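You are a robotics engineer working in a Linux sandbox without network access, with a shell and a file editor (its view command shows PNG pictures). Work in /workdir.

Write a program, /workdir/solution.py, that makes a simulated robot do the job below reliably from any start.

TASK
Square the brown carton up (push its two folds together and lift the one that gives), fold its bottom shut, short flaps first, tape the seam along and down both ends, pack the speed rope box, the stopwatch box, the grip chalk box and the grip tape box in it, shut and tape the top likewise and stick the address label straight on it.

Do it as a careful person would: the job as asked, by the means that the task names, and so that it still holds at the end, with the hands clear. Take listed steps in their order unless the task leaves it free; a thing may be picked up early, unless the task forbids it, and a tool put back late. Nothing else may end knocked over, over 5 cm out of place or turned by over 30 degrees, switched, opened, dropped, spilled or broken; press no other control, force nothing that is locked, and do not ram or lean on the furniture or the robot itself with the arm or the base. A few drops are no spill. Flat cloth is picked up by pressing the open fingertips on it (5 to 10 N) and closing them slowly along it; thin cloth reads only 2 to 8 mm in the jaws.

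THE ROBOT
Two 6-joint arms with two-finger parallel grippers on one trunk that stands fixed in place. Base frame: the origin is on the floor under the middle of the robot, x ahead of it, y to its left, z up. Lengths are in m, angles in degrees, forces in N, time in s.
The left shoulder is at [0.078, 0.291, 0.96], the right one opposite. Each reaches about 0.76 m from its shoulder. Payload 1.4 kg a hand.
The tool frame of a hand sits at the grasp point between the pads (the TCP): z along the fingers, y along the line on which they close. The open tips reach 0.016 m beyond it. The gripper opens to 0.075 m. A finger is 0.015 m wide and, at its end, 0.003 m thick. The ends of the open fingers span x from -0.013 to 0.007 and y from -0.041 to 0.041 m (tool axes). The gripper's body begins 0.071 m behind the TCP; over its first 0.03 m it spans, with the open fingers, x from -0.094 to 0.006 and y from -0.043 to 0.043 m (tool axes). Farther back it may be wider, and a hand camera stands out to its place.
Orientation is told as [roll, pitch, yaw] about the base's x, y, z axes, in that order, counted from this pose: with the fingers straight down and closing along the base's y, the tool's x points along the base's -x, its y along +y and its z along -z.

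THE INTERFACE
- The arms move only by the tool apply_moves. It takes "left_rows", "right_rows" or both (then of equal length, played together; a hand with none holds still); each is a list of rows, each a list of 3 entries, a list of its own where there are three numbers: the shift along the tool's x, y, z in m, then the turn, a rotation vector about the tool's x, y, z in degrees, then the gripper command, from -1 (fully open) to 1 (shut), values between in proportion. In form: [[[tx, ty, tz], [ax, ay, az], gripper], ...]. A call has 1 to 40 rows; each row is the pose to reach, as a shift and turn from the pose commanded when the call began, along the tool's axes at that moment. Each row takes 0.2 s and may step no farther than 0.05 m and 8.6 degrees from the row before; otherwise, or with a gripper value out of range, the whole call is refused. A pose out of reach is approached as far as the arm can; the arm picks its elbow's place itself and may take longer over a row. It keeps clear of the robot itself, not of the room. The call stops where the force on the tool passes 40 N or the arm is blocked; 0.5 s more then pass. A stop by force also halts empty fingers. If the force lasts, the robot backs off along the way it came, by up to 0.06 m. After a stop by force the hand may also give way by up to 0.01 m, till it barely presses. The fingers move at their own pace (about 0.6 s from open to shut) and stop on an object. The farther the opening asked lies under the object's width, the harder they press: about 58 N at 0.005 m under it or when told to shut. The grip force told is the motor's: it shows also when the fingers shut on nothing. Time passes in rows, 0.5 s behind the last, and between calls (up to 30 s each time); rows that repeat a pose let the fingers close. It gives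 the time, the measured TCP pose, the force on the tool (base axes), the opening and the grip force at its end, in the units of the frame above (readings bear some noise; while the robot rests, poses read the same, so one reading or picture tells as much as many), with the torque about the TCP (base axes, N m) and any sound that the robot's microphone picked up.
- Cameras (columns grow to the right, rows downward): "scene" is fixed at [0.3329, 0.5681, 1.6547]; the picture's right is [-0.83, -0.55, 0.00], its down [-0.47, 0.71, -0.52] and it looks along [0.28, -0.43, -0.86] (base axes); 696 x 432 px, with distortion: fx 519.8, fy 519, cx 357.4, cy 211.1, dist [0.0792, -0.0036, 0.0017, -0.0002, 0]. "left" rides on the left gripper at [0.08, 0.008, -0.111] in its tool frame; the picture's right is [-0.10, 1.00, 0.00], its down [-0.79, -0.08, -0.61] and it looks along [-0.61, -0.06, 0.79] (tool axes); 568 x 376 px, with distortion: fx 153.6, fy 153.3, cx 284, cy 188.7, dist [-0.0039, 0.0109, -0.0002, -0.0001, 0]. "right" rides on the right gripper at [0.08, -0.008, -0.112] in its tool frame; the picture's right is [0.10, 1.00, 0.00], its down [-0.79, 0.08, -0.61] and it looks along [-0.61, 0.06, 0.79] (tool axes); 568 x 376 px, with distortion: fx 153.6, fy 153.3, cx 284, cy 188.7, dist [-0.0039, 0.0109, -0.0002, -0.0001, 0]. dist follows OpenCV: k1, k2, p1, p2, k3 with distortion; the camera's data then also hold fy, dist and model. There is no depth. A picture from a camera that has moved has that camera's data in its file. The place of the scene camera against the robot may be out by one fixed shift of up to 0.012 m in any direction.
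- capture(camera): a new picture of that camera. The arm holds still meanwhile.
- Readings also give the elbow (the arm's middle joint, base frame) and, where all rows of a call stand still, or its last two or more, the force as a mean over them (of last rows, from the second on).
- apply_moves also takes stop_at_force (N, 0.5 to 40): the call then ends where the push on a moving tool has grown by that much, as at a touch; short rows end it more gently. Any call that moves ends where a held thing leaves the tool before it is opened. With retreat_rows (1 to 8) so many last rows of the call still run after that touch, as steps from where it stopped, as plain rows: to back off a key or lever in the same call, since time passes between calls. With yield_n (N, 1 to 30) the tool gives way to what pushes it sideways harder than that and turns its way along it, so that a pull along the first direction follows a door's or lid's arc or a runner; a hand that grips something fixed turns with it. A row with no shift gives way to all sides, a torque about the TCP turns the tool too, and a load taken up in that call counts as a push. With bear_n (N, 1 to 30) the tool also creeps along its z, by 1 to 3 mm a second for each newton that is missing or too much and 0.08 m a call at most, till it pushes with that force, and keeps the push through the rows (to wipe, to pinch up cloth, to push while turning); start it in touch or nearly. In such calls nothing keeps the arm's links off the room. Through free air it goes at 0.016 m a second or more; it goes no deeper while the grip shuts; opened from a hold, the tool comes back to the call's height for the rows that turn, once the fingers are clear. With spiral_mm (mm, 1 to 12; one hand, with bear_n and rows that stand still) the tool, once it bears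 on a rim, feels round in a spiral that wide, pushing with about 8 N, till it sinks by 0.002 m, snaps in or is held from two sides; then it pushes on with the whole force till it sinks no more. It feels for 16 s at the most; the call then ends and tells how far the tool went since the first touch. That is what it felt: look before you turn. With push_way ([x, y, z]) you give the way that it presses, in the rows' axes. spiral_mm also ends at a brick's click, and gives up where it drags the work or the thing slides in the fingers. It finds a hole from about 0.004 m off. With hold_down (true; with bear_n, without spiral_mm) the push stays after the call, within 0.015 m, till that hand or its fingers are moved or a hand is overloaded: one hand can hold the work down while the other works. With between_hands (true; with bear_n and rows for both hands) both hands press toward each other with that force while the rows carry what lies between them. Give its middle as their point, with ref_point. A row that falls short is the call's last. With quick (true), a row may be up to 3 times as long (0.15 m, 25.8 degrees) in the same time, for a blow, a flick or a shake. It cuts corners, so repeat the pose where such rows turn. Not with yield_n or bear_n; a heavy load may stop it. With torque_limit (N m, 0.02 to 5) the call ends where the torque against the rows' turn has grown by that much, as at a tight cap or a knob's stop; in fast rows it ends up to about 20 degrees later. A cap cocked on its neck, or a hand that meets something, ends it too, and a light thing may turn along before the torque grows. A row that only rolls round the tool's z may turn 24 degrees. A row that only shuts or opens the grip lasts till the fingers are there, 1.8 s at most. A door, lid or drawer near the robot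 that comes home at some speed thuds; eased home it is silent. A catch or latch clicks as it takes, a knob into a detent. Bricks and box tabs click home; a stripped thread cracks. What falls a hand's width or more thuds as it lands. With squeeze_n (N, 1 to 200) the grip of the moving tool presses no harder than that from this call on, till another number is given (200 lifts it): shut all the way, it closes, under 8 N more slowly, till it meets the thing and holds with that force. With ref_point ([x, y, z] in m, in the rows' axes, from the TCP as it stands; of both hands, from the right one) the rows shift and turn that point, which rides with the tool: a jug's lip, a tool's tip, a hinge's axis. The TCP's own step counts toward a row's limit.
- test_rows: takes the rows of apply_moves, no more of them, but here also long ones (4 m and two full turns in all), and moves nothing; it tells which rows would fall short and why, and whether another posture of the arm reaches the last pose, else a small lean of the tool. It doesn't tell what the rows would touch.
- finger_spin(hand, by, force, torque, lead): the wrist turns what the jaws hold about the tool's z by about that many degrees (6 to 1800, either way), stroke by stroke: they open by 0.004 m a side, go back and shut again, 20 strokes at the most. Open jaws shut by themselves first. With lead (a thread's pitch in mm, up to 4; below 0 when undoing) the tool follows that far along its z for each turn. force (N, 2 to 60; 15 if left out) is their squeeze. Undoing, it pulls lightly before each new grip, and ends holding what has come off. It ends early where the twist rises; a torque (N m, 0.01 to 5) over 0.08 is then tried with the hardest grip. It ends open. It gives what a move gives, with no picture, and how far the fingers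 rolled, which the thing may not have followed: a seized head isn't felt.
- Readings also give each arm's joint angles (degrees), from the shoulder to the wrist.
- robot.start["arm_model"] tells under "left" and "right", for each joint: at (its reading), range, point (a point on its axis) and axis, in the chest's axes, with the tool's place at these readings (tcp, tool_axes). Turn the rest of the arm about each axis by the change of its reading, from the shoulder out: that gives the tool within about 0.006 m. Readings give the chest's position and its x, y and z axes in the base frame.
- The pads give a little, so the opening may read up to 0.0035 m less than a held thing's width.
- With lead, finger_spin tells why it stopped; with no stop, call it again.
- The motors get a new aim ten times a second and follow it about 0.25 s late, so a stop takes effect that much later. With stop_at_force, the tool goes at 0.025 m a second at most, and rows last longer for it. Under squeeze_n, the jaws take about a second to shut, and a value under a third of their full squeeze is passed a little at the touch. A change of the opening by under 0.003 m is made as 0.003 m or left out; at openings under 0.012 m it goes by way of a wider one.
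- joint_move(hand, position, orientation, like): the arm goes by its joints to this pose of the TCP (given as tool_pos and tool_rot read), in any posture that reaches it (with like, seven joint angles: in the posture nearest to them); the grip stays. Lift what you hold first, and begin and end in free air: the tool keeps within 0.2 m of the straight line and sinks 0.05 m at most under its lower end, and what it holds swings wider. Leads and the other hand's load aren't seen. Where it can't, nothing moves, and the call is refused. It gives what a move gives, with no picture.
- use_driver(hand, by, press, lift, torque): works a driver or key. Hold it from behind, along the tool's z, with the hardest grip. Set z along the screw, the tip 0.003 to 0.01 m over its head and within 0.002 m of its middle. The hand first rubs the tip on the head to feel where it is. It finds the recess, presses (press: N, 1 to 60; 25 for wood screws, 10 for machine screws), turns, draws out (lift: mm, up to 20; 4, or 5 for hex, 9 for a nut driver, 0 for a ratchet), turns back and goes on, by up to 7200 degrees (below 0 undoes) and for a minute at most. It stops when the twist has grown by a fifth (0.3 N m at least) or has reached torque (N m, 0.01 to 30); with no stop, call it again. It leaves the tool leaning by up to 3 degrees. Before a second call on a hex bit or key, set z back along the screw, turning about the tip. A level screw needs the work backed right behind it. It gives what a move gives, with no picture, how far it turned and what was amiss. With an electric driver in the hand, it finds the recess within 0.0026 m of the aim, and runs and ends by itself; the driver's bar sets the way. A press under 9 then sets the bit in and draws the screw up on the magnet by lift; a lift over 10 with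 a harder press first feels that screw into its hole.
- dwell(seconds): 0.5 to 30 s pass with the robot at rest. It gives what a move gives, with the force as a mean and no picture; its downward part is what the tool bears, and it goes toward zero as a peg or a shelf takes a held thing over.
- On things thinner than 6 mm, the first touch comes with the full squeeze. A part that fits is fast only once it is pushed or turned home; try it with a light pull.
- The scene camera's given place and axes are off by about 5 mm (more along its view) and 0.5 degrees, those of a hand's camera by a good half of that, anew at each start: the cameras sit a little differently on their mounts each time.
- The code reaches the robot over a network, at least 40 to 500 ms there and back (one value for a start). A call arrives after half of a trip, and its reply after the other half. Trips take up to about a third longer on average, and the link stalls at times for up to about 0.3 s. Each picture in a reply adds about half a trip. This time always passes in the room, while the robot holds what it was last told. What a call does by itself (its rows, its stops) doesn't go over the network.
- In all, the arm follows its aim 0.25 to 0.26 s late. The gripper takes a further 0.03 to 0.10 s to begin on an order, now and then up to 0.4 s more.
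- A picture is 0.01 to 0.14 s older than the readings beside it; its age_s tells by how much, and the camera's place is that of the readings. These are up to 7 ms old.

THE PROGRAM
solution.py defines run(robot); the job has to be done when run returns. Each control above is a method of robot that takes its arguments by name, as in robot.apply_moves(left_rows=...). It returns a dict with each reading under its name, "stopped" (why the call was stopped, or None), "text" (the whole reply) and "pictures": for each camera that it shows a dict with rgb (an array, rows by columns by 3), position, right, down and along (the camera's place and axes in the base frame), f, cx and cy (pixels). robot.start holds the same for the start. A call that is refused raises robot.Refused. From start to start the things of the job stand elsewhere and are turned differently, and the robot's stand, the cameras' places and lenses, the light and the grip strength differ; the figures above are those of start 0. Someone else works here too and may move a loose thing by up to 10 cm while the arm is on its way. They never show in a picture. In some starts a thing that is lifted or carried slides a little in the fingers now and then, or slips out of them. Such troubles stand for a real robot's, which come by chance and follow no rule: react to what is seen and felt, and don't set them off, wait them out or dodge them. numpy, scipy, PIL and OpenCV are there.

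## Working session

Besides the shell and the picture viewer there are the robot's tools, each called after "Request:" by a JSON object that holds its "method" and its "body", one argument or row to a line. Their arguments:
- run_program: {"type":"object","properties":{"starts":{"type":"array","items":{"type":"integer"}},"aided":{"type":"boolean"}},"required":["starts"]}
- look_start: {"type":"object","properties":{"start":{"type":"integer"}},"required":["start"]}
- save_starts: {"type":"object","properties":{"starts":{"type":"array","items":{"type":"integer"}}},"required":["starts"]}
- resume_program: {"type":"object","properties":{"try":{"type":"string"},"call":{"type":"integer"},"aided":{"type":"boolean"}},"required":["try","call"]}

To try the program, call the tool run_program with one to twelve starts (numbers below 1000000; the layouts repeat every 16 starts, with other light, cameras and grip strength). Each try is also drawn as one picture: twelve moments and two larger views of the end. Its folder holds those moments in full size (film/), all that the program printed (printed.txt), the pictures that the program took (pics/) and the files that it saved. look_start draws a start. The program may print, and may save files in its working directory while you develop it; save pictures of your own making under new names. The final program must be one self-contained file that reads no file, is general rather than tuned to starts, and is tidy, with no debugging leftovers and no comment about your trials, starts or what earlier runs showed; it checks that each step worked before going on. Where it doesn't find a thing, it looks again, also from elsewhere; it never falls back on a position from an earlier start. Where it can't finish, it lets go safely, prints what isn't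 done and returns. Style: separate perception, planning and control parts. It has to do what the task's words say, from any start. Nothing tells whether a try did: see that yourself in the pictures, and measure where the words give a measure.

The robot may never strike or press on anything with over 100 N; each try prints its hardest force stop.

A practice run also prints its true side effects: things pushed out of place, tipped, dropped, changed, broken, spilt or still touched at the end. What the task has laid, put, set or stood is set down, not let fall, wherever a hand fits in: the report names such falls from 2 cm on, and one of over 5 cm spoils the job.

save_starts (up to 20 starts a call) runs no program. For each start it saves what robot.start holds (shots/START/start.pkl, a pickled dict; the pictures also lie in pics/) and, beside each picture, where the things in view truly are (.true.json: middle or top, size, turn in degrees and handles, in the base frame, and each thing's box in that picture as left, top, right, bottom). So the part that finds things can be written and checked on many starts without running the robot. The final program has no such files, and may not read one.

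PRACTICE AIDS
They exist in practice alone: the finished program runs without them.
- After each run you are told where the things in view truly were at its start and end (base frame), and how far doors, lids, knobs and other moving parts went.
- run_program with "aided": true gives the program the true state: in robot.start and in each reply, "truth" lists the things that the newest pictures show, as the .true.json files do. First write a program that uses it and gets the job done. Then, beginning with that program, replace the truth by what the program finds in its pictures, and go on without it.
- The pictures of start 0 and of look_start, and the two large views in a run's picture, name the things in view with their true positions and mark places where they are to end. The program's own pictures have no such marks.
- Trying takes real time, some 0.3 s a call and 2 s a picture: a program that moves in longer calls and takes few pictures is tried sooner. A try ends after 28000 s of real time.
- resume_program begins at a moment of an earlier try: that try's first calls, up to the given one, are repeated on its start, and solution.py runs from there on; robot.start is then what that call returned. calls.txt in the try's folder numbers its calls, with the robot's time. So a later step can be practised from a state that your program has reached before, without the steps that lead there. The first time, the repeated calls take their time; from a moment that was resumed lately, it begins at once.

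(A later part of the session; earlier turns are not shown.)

View /workdir/v/a.png

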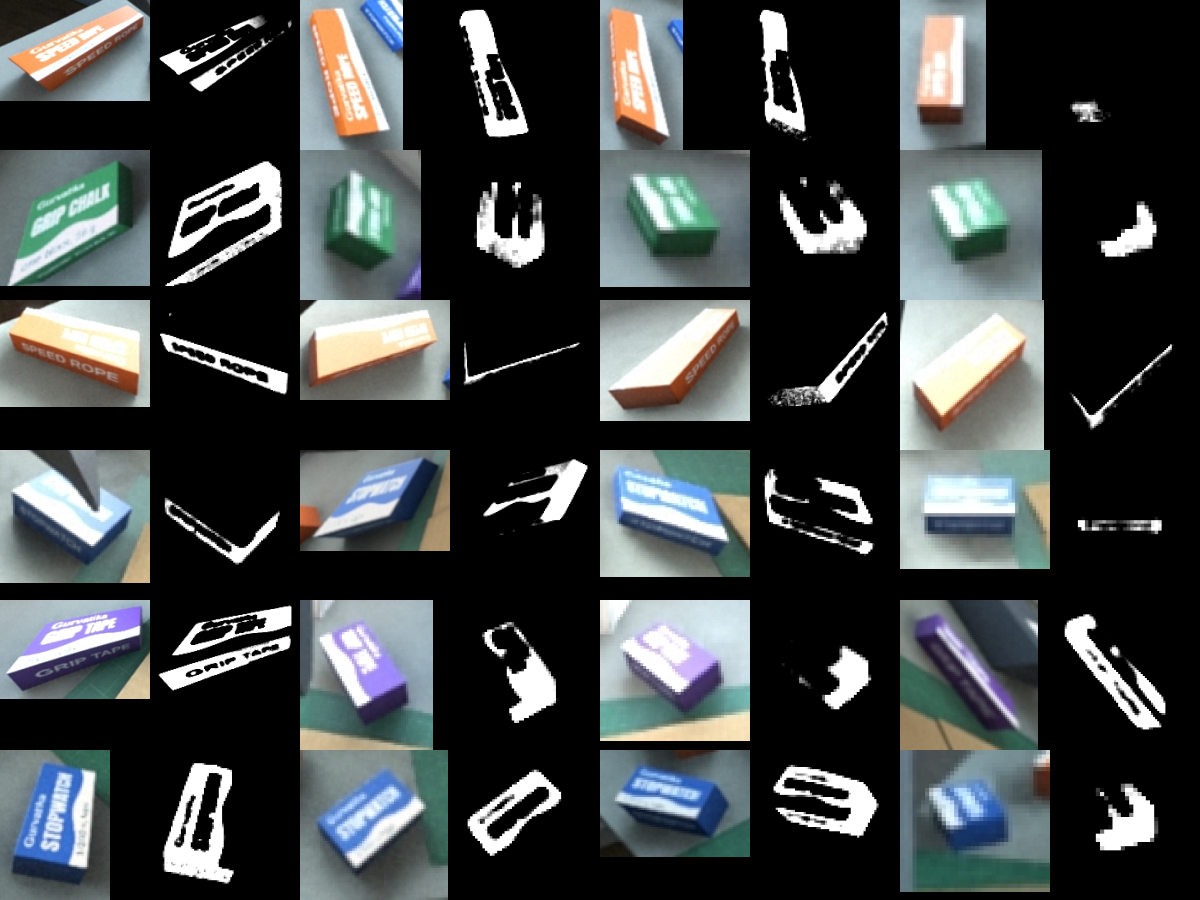

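```bash
cd /workdir; ls; ls dev dev/src; wc -l dev/src/*
```

```text
dev
pics
runs
shots
solution.py
start0
v
dev:
__pycache__
an1.py
an10.py
an11.py
an12.py
an13.py
an14.py
an15.py
an16.py
an17.py
an18.py
an19.py
an2.py
an20.py
an21.py
an22.py
an23.py
an24.py
an25.py
an26.py
an27.py
an28.py
an29.py
an3.py
an30.py
an31.py
an4.py
an5.py
an6.py
an7.py
an8.py
an9.py
b1.py
b2.py
b3.py
b4.py
b5.py
b6.py
b7.py
b8.py
cal
dk.py
e1.py
fl.py
h1.py
hist.py
kin0.py
kit.py
mock.py
p.sh
probeS.pkl
src
src_old
sv.py
t.py

dev/src:
00_geometry.py
05_models.py
08_seeing.py
10_calibration.py
30_control.py
60_job.py
  247 dev/src/00_geometry.py
  201 dev/src/05_models.py
  251 dev/src/08_seeing.py
  141 dev/src/10_calibration.py
  199 dev/src/30_control.py
   22 dev/src/60_job.py
 1061 total
```

```bash
cd /workdir/dev; cat src/00_geometry.py src/05_models.py
```

```text
import copy
import math

import cv2
import numpy as np
from scipy.spatial.transform import Rotation

# =====================================================================================
# Geometry: rotations, the arms' kinematics, cameras
# =====================================================================================

HANDS = ("left", "right")
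X, Y, Z = np.eye(3)
FINGERS_DOWN = np.diag([-1.0, 1.0, -1.0])


class Failed(Exception):
    """A step that could not be done or confirmed."""


def vec(*values):
    return np.array(values, float)


def unit(v):
    return np.asarray(v, float) / np.linalg.norm(v)


def wrap(angle, period=360.0):
    return (angle + period / 2) % period - period / 2


def cosd(angle):
    return math.cos(math.radians(angle))


def sind(angle):
    return math.sin(math.radians(angle))


def atand(y, x):
    return math.degrees(math.atan2(y, x))


def rx(a):
    c, s = cosd(a), sind(a)
    return np.array([[1, 0, 0], [0, c, -s], [0, s, c]])


def ry(a):
    c, s = cosd(a), sind(a)
    return np.array([[c, 0, s], [0, 1, 0], [-s, 0, c]])


def rz(a):
    c, s = cosd(a), sind(a)
    return np.array([[c, -s, 0], [s, c, 0], [0, 0, 1]])


def rotation(rotvec):
    return cv2.Rodrigues(np.radians(np.asarray(rotvec, float)))[0]


def rotvec(R):
    return Rotation.from_matrix(R).as_rotvec(degrees=True)


def from_rpy(roll, pitch, yaw):
    return rz(yaw) @ ry(pitch) @ rx(roll) @ FINGERS_DOWN


def to_rpy(R):
    return Rotation.from_matrix(R @ FINGERS_DOWN).as_euler("xyz", degrees=True)


def axes(z, x):
    """The rotation with this z axis whose x axis lies nearest to x."""
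    z = unit(z)
    x = unit(np.asarray(x, float) - z * np.dot(x, z))
    return np.column_stack([x, np.cross(z, x), z])


class Pose:
    """A rigid frame: position p and rotation R."""

    def __init__(self, p, R=np.eye(3)):
        self.p, self.R = np.array(p, float), np.array(R, float)

    def __matmul__(self, other):
        return Pose(self.p + self.R @ other.p, self.R @ other.R)

    def __add__(self, shift):
        return Pose(self.p + shift, self.R)

    def __sub__(self, shift):
        return Pose(self.p - shift, self.R)

    def inverse(self):
        return Pose(-self.R.T @ self.p, self.R.T)

    def at(self, *point):
        """Local points (one as three numbers, or an array of them) in the outer frame."""
        return self.p + np.asarray(point[0] if len(point) == 1 else point, float) @ self.R.T

    def local(self, points):
        return (np.asarray(points, float) - self.p) @ self.R

    def blend(self, other, t):
        return Pose(self.p + t * (other.p - self.p), self.R @ rotation(t * rotvec(self.R.T @ other.R)))

    def gap(self, other):
        """Distance and angle to another pose."""
        return np.linalg.norm(other.p - self.p), np.linalg.norm(rotvec(self.R.T @ other.R))

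    @property
    def yaw(self):
        return atand(self.R[1, 0], self.R[0, 0])


class Arm:
    """Kinematics of one arm, with its calibration. Joint vectors are in degrees: true angles, or readings of them."""

    LOW = vec(-148, -88, 17, -88, 2, -118)
    HIGH = vec(173, 118, 175, 88, 178, 118)
    UPPER, FORE, WRIST = 0.264, vec(-0.06, 0, 0.245), 0.074
    TOOL = vec(0.044, 0, 0.1663)
    FLEX = vec(0.035, 0.035, 0.04, 0.55, 0.7, 0.5)  # degrees for each N m that the motors do not notice

    def __init__(self, name):
        self.name = name
        self.side = 1 if name == "right" else -1
        self.base = self.nominal_base = Pose((0.06, -0.3 * self.side, 0.96))
        self.offsets = np.zeros(6)
        self.mount = None

    def chain(self, angles, base=None):
        """Shoulder, elbow and the two wrist points, and the tool's pose."""
        s, base = self.side, base or self.base
        R = base.R @ rz(s * angles[0])
        shoulder = base.p + 0.02 * R[:, 0]
        R = R @ ry(angles[1])
        elbow = shoulder + self.UPPER * R[:, 2]
        R = R @ ry(angles[2])
        wrist = elbow + R @ self.FORE
        R = R @ ry(angles[3])
        cuff = wrist + self.WRIST * R[:, 2]
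        R = R @ rx(s * (angles[4] - 90)) @ rz(s * angles[5])
        return np.array([shoulder, elbow, wrist, cuff]), Pose(cuff + R @ self.TOOL, R)

    def tool(self, angles):
        return self.chain(angles)[1]

    def nominal(self, readings):
        """The pose that the robot tells at these readings."""
        return self.chain(readings, self.nominal_base)[1]

    def solve(self, pose):
        """The angles of the elbow-up posture at this pose, or None if it is too far."""
        s = self.side
        w = self.base.local(pose.p - pose.R @ self.TOOL)
        turn = atand(w[1], w[0])
        M = rz(-turn) @ self.base.R.T @ pose.R
        swing, pitch = atand(-M[1, 2], math.hypot(M[0, 2], M[2, 2])), atand(M[0, 2], M[2, 2])
        N = (ry(pitch) @ rx(swing)).T @ M
        r = math.hypot(w[0], w[1]) - 0.02 - self.WRIST * sind(pitch)
        z = w[2] - self.WRIST * cosd(pitch)
        fore = math.hypot(*self.FORE)
        c = (r * r + z * z - self.UPPER ** 2 - fore ** 2) / (2 * self.UPPER * fore)
        if abs(c) > 1:
            return None
        bend = math.degrees(math.acos(c))
        lift = atand(r, z) - atand(fore * sind(bend), self.UPPER + fore * cosd(bend))
        elbow = bend - atand(self.FORE[0], self.FORE[2])
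        return vec(s * turn, lift, elbow, wrap(pitch - lift - elbow), 90 + s * swing, s * atand(N[1, 0], N[0, 0]))

    def jacobian(self, angles):
        """Motion of the tool (linear, angular) for a radian of each joint."""
        (shoulder, elbow, wrist, cuff), tool = self.chain(angles)
        pitch = self.base.R @ rz(self.side * angles[0])[:, 1]
        swing = np.cross(pitch, unit(cuff - wrist))
        points = np.array([self.base.p, shoulder, elbow, wrist, cuff, cuff])
        turns = np.array([self.side * Z, pitch, pitch, pitch, self.side * swing, self.side * tool.R[:, 2]])
        return np.hstack([np.cross(turns, tool.p - points), turns]).T

    def weight(self, angles):
        """The torques with which the motors bear the arm itself."""
        joints, tool = self.chain(angles)
        points = np.vstack([(joints[1:] + joints[:-1]) / 2, joints[3], tool.at(-0.035, 0, -0.1)])
        wrenches = vec(11.8, 8.8, 4.4, 3.4, 7.4)[:, None] * np.hstack([np.tile(Z, (5, 1)), np.cross(points - tool.p, Z)])
        return np.r_[0, np.triu(self.jacobian(angles).T[1:] @ wrenches.T).sum(1)]

    def margin(self, angles):
        """Degrees left to the nearest joint limit, or the like to the trunk; negative if out of reach."""
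        if angles is None:
            return -99.0
        joints, tool = self.chain(angles)
        points = np.vstack([joints[2:], tool.at([(0.08, 0, -0.125), (-0.06, 0.03, -0.09), (-0.06, -0.03, -0.09)])])
        points[:, 1] = abs(points[:, 1])
        trunk = np.linalg.norm(np.maximum(points - (0.103, 0.267, 0.83), 0), axis=1) - (0.11, 0.101, 0.085, 0.115, 0.115)
        readings = angles - self.offsets
        return min((readings - self.LOW).min(), (self.HIGH - readings).min(), 300 * trunk.min())

    def reaches(self, pose):
        return self.margin(self.solve(pose))

    def eased(self, pose, margin=3.0):
        """The pose, leaning toward the shoulder as little as it takes to be within reach."""
        across = unit(np.cross(pose.p - self.base.p, Z))
        for lean in range(0, 50, 2):
            leaning = Pose(pose.p, rotation(lean * across) @ pose.R)
            if self.reaches(leaning) >= margin:
                return leaning
        return pose


class Camera:
    """The pose and the lens with which a picture was taken."""

    def __init__(self, picture):
        u, _, v = np.linalg.svd(np.column_stack([picture["right"], picture["down"], picture["along"]]))
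        self.pose = Pose(picture["position"], u @ v)
        self.K = np.array([[picture["f"], 0, picture["cx"]], [0, picture.get("fy", picture["f"]), picture["cy"]], [0, 0, 1]])
        self.dist = np.array(picture.get("dist", [0] * 5), float)

    def project(self, points):
        """Pixels of these points; those far off the camera's axis come out far off the picture."""
        c = self.pose.local(points)
        ahead = c[..., 2] > 0.35 * np.linalg.norm(c, axis=-1)
        x, y = np.moveaxis(c[..., :2] / np.where(ahead, c[..., 2], 1.0)[..., None], -1, 0)
        k1, k2, p1, p2, k3 = self.dist
        r = x * x + y * y
        gain = 1 + r * (k1 + r * (k2 + r * k3))
        u = x * gain + 2 * p1 * x * y + p2 * (r + 2 * x * x)
        v = y * gain + p1 * (r + 2 * y * y) + 2 * p2 * x * y
        pixels = np.stack([u * self.K[0, 0] + self.K[0, 2], v * self.K[1, 1] + self.K[1, 2]], -1)
        return np.where(ahead[..., None], pixels, -1e4)

    def bearings(self, pixels):
        """Unit rays of these pixels in the camera's own frame."""
        points = np.asarray(pixels, float).reshape(-1, 1, 2)
        n = cv2.undistortPointsIter(points, self.K, self.dist, None, None, (3, 40, 1e-7)).reshape(-1, 2)
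        rays = np.column_stack([n, np.ones(len(n))])
        return rays / np.linalg.norm(rays, axis=1, keepdims=True)

    def on_level(self, pixels, z):
        rays = self.bearings(pixels) @ self.pose.R.T
        return self.pose.p + rays * ((z - self.pose.p[2]) / rays[:, 2])[:, None]


# =====================================================================================
# Models: the shapes of the things, and of the robot among them
# =====================================================================================

TABLE, MAT = 0.72, 0.722
MAT_SIZE = vec(0.30, 0.42, 0.002)
CORNERS = np.array([(x, y, z) for x in (-1, 1) for y in (-1, 1) for z in (-1, 1)], float)
EDGES = np.array([(a, b) for b in range(8) for a in range(b) if abs(CORNERS[a] - CORNERS[b]).sum() == 2])


class Block:
    """A cuboid of one material."""

    def __init__(self, pose, size, material=None):
        self.pose, self.half, self.material = pose, np.asarray(size, float) / 2, material

    def corners(self):
        return self.pose.at(CORNERS * self.half)

    def lines(self):
        return self.corners()[EDGES]

    def inner_points(self, step):
        counts = np.maximum(1, np.round(2 * self.half / step)).astype(int)
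        grid = np.meshgrid(*[(2 * np.arange(n) + 1) / n - 1 for n in counts])
        return self.pose.at(np.stack(grid, -1).reshape(-1, 3) * self.half)


class Disc(Block):
    """A cylinder about its z axis."""

    RIM = np.array([(cosd(a), sind(a), 1) for a in range(0, 361, 20)])

    def lines(self):
        rim = self.pose.at(self.RIM * self.half)
        return np.stack([rim[:-1], rim[1:]], 1)

    def inner_points(self, step):
        points = super().inner_points(step)
        return points[np.linalg.norm(self.pose.local(points)[:, :2], axis=1) < self.half[0]]


class Blocks:
    """Many blocks, arranged for measuring distances and casting rays."""

    def __init__(self, blocks):
        self.R = np.array([b.pose.R for b in blocks]).reshape(-1, 3, 3)
        self.p = np.array([b.pose.p for b in blocks]).reshape(-1, 1, 3)
        self.half = np.array([b.half for b in blocks]).reshape(-1, 1, 3)
        self.round = np.array([isinstance(b, Disc) for b in blocks], bool)

    def distances(self, points):
        """From each block (rows) to each point (columns); negative inside."""
        local = (points - self.p) @ self.R
        local[self.round, :, 0] = np.linalg.norm(local[self.round, :, :2], axis=-1)
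        local[self.round, :, 1] = 0
        beyond = abs(local) - self.half
        return np.linalg.norm(np.maximum(beyond, 0), axis=-1) + np.minimum(beyond.max(-1), 0)

    def hits(self, origin, rays):
        """How far along each unit ray (columns) each block (rows) begins."""
        o, d = (origin - self.p) @ self.R, rays @ self.R + 1e-12
        near, far = (-np.sign(d) * self.half - o) / d, (np.sign(d) * self.half - o) / d
        for k in np.flatnonzero(self.round):
            a, b = (d[k, :, :2] ** 2).sum(1), d[k, :, :2] @ o[k, 0, :2]
            square = b * b - a * ((o[k, 0, :2] ** 2).sum() - self.half[k, 0, 0] ** 2)
            root = np.sign(square) * np.sqrt(abs(square))
            near[k, :, :2], far[k, :, :2] = ((-b - root) / a)[:, None], ((-b + root) / a)[:, None]
        near, far = near.max(-1), far.min(-1)
        return np.where((near < far) & (near > 0), near, np.inf)


class Thing:
    """Something with a pose; its blocks follow from that."""

    def __init__(self, pose):
        self.pose = pose

    def but(self, **changes):
        other = copy.copy(self)
        other.__dict__.update(changes)
        return other

    def varied(self, x, y, yaw):
        return self.but(pose=Pose(self.pose.p + (x, y, 0), rz(yaw) @ self.pose.R))


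class Mat(Thing):
    def blocks(self):
        return [Block(self.pose, MAT_SIZE, "mat")]


class Box(Thing):
    """One of the goods. Its size is given as it lies: length, width, height."""

    KINDS = {"speed rope box": ("orange", vec(0.15, 0.048, 0.036)), "grip chalk box": ("green", vec(0.07, 0.052, 0.036)),
             "grip tape box": ("purple", vec(0.09, 0.046, 0.034)), "stopwatch box": ("blue", vec(0.085, 0.056, 0.028))}

    def __init__(self, name, pose):
        super().__init__(pose)
        self.name = name
        self.colour, self.size = self.KINDS[name]

    def blocks(self):
        return [Block(self.pose, self.size, self.colour)]


class Gun(Thing):
    """The tape gun: x from the handle toward the roller, z along the axis of its roll."""

    HEIGHT = TABLE + 0.029
    ROLLER, CENTRE_OF_MASS, WEIGHT = vec(0.141, -0.05, 0), vec(0.02, 0, -0.005), 4.5
    PARTS = [(Block, (-0.091, -0.017, -0.006), (0.122, 0.022, 0.034), "red"),
             (Disc, (0.038, 0.009, -0.003), (0.104, 0.104, 0.048), "tape"),
             (Disc, (0.038, 0.009, -0.002), (0.07, 0.07, 0.048), "red"),
             (Disc, (0.141, -0.05, -0.003), (0.024, 0.024, 0.05), "dark")]

    def blocks(self):
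        return [kind(self.pose @ Pose(place), size, material) for kind, place, size, material in self.PARTS]


class Label(Thing):
    """The address label: x along its long side."""

    SIZE = vec(0.085, 0.06, 0.0004)

    def blocks(self):
        return [Block(self.pose, self.SIZE, "white")]


class Feeder(Thing):
    """The label feeder: x points away from the side on which the label stands out."""

    SIZE = vec(0.118, 0.12, 0.075)

    def label(self):
        return Label(self.pose @ Pose((-0.04, 0, self.SIZE[2] / 2)))

    def blocks(self):
        return [Block(self.pose, self.SIZE, "dark")]


class Carton(Thing):
    """The carton, seen from the middle of its walls: x along the long walls, z toward the end that is worked on.

    Walls and flaps count 0 (+x, short), 1 (+y, long), 2 (-x, short), 3 (-y, long). `shear` is the angle between the
    walls (90: square); a flap's angle is 0 in line with its wall and 90 when shut."""

    LENGTH, WIDTH, FLAP, BOARD = 0.202, 0.152, 0.075, 0.0037
    HINGE = (0.044, 0.048, 0.044, 0.048)
    WEIGHT = 0.9

    def __init__(self, pose, shear=90.0, upper=(0, 0, 0, 0), lower=(0, 0, 0, 0)):
        super().__init__(pose)
        self.shear, self.upper, self.lower = shear, tuple(upper), tuple(lower)

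    def hinge(self, wall):
        """The frame of an upper flap's hinge: x along it, y inward, z up the wall."""
        across = vec(cosd(self.shear), sind(self.shear), 0)
        middle = [X * self.LENGTH, across * self.WIDTH, -X * self.LENGTH, -across * self.WIDTH][wall] / 2
        return self.pose @ Pose(middle + Z * self.HINGE[wall], rz([self.shear, 180, 180 + self.shear, 0][wall]))

    def span(self, wall):
        return self.LENGTH if wall % 2 else self.WIDTH

    def flap(self, wall, angle, end=1):
        turned = Pose(Z * self.HINGE[wall] * (end - 1), ry(90 - 90 * end) @ rx(-angle))
        return Block(self.hinge(wall) @ turned @ Pose(Z * self.FLAP / 2), (self.span(wall) - 0.008, self.BOARD, self.FLAP), "card")

    def blocks(self):
        walls = [Block(self.hinge(k) @ Pose(-Z * self.HINGE[k]), (self.span(k), self.BOARD, 2 * self.HINGE[k]), "card")
                 for k in range(4)]
        return (walls + [self.flap(k, angle) for k, angle in enumerate(self.upper)]
                + [self.flap(k, angle, -1) for k, angle in enumerate(self.lower)])


def hand_balls(opening):
    """Centres (in the tool's frame) and radii of balls that cover a hand, from its fingertips back."""
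    o = opening / 2
    fingers = [(0, o + 0.001, 0.012, 0.005), (-0.004, o + 0.003, 0.0, 0.009), (-0.01, o + 0.005, -0.018, 0.013),
               (-0.008, o + 0.009, -0.04, 0.014), (-0.03, o + 0.009, -0.04, 0.014), (-0.01, o + 0.013, -0.062, 0.015),
               (-0.052, o + 0.013, -0.062, 0.015)]
    body = [(x, y, -0.087, 0.018) for x in (-0.08, -0.044, -0.01) for y in (0.014, 0.043)]
    middle = [(-0.044, 0, -0.125, 0.034), (-0.08, 0, -0.165, 0.032), (0.035, 0, -0.125, 0.015)]
    balls = np.array(fingers + body + [(0.085, 0.008, -0.122, 0.026)])
    balls = np.vstack([np.stack([balls, balls * (1, -1, 1, 1)], 1).reshape(-1, 4), middle])
    return balls[:, :3], balls[:, 3]


def arm_balls(arm, angles, opening):
    """Centres and radii of balls that cover the hand, the forearm and the upper arm."""
    (shoulder, elbow, wrist, cuff), tool = arm.chain(angles)
    centres, radii = hand_balls(opening)
    steps = np.linspace(0, 1, 6)[:, None]
    links = np.vstack([cuff, (cuff + wrist) / 2, wrist + steps * (elbow - wrist), elbow + steps[1:] * (shoulder - elbow)])
    return np.vstack([tool.at(centres), links]), np.r_[radii, [0.042] * 8, [0.05] * 5]


TRUNK = Block(Pose((0, 0, 0.75)), (0.2, 0.53, 0.16))
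```

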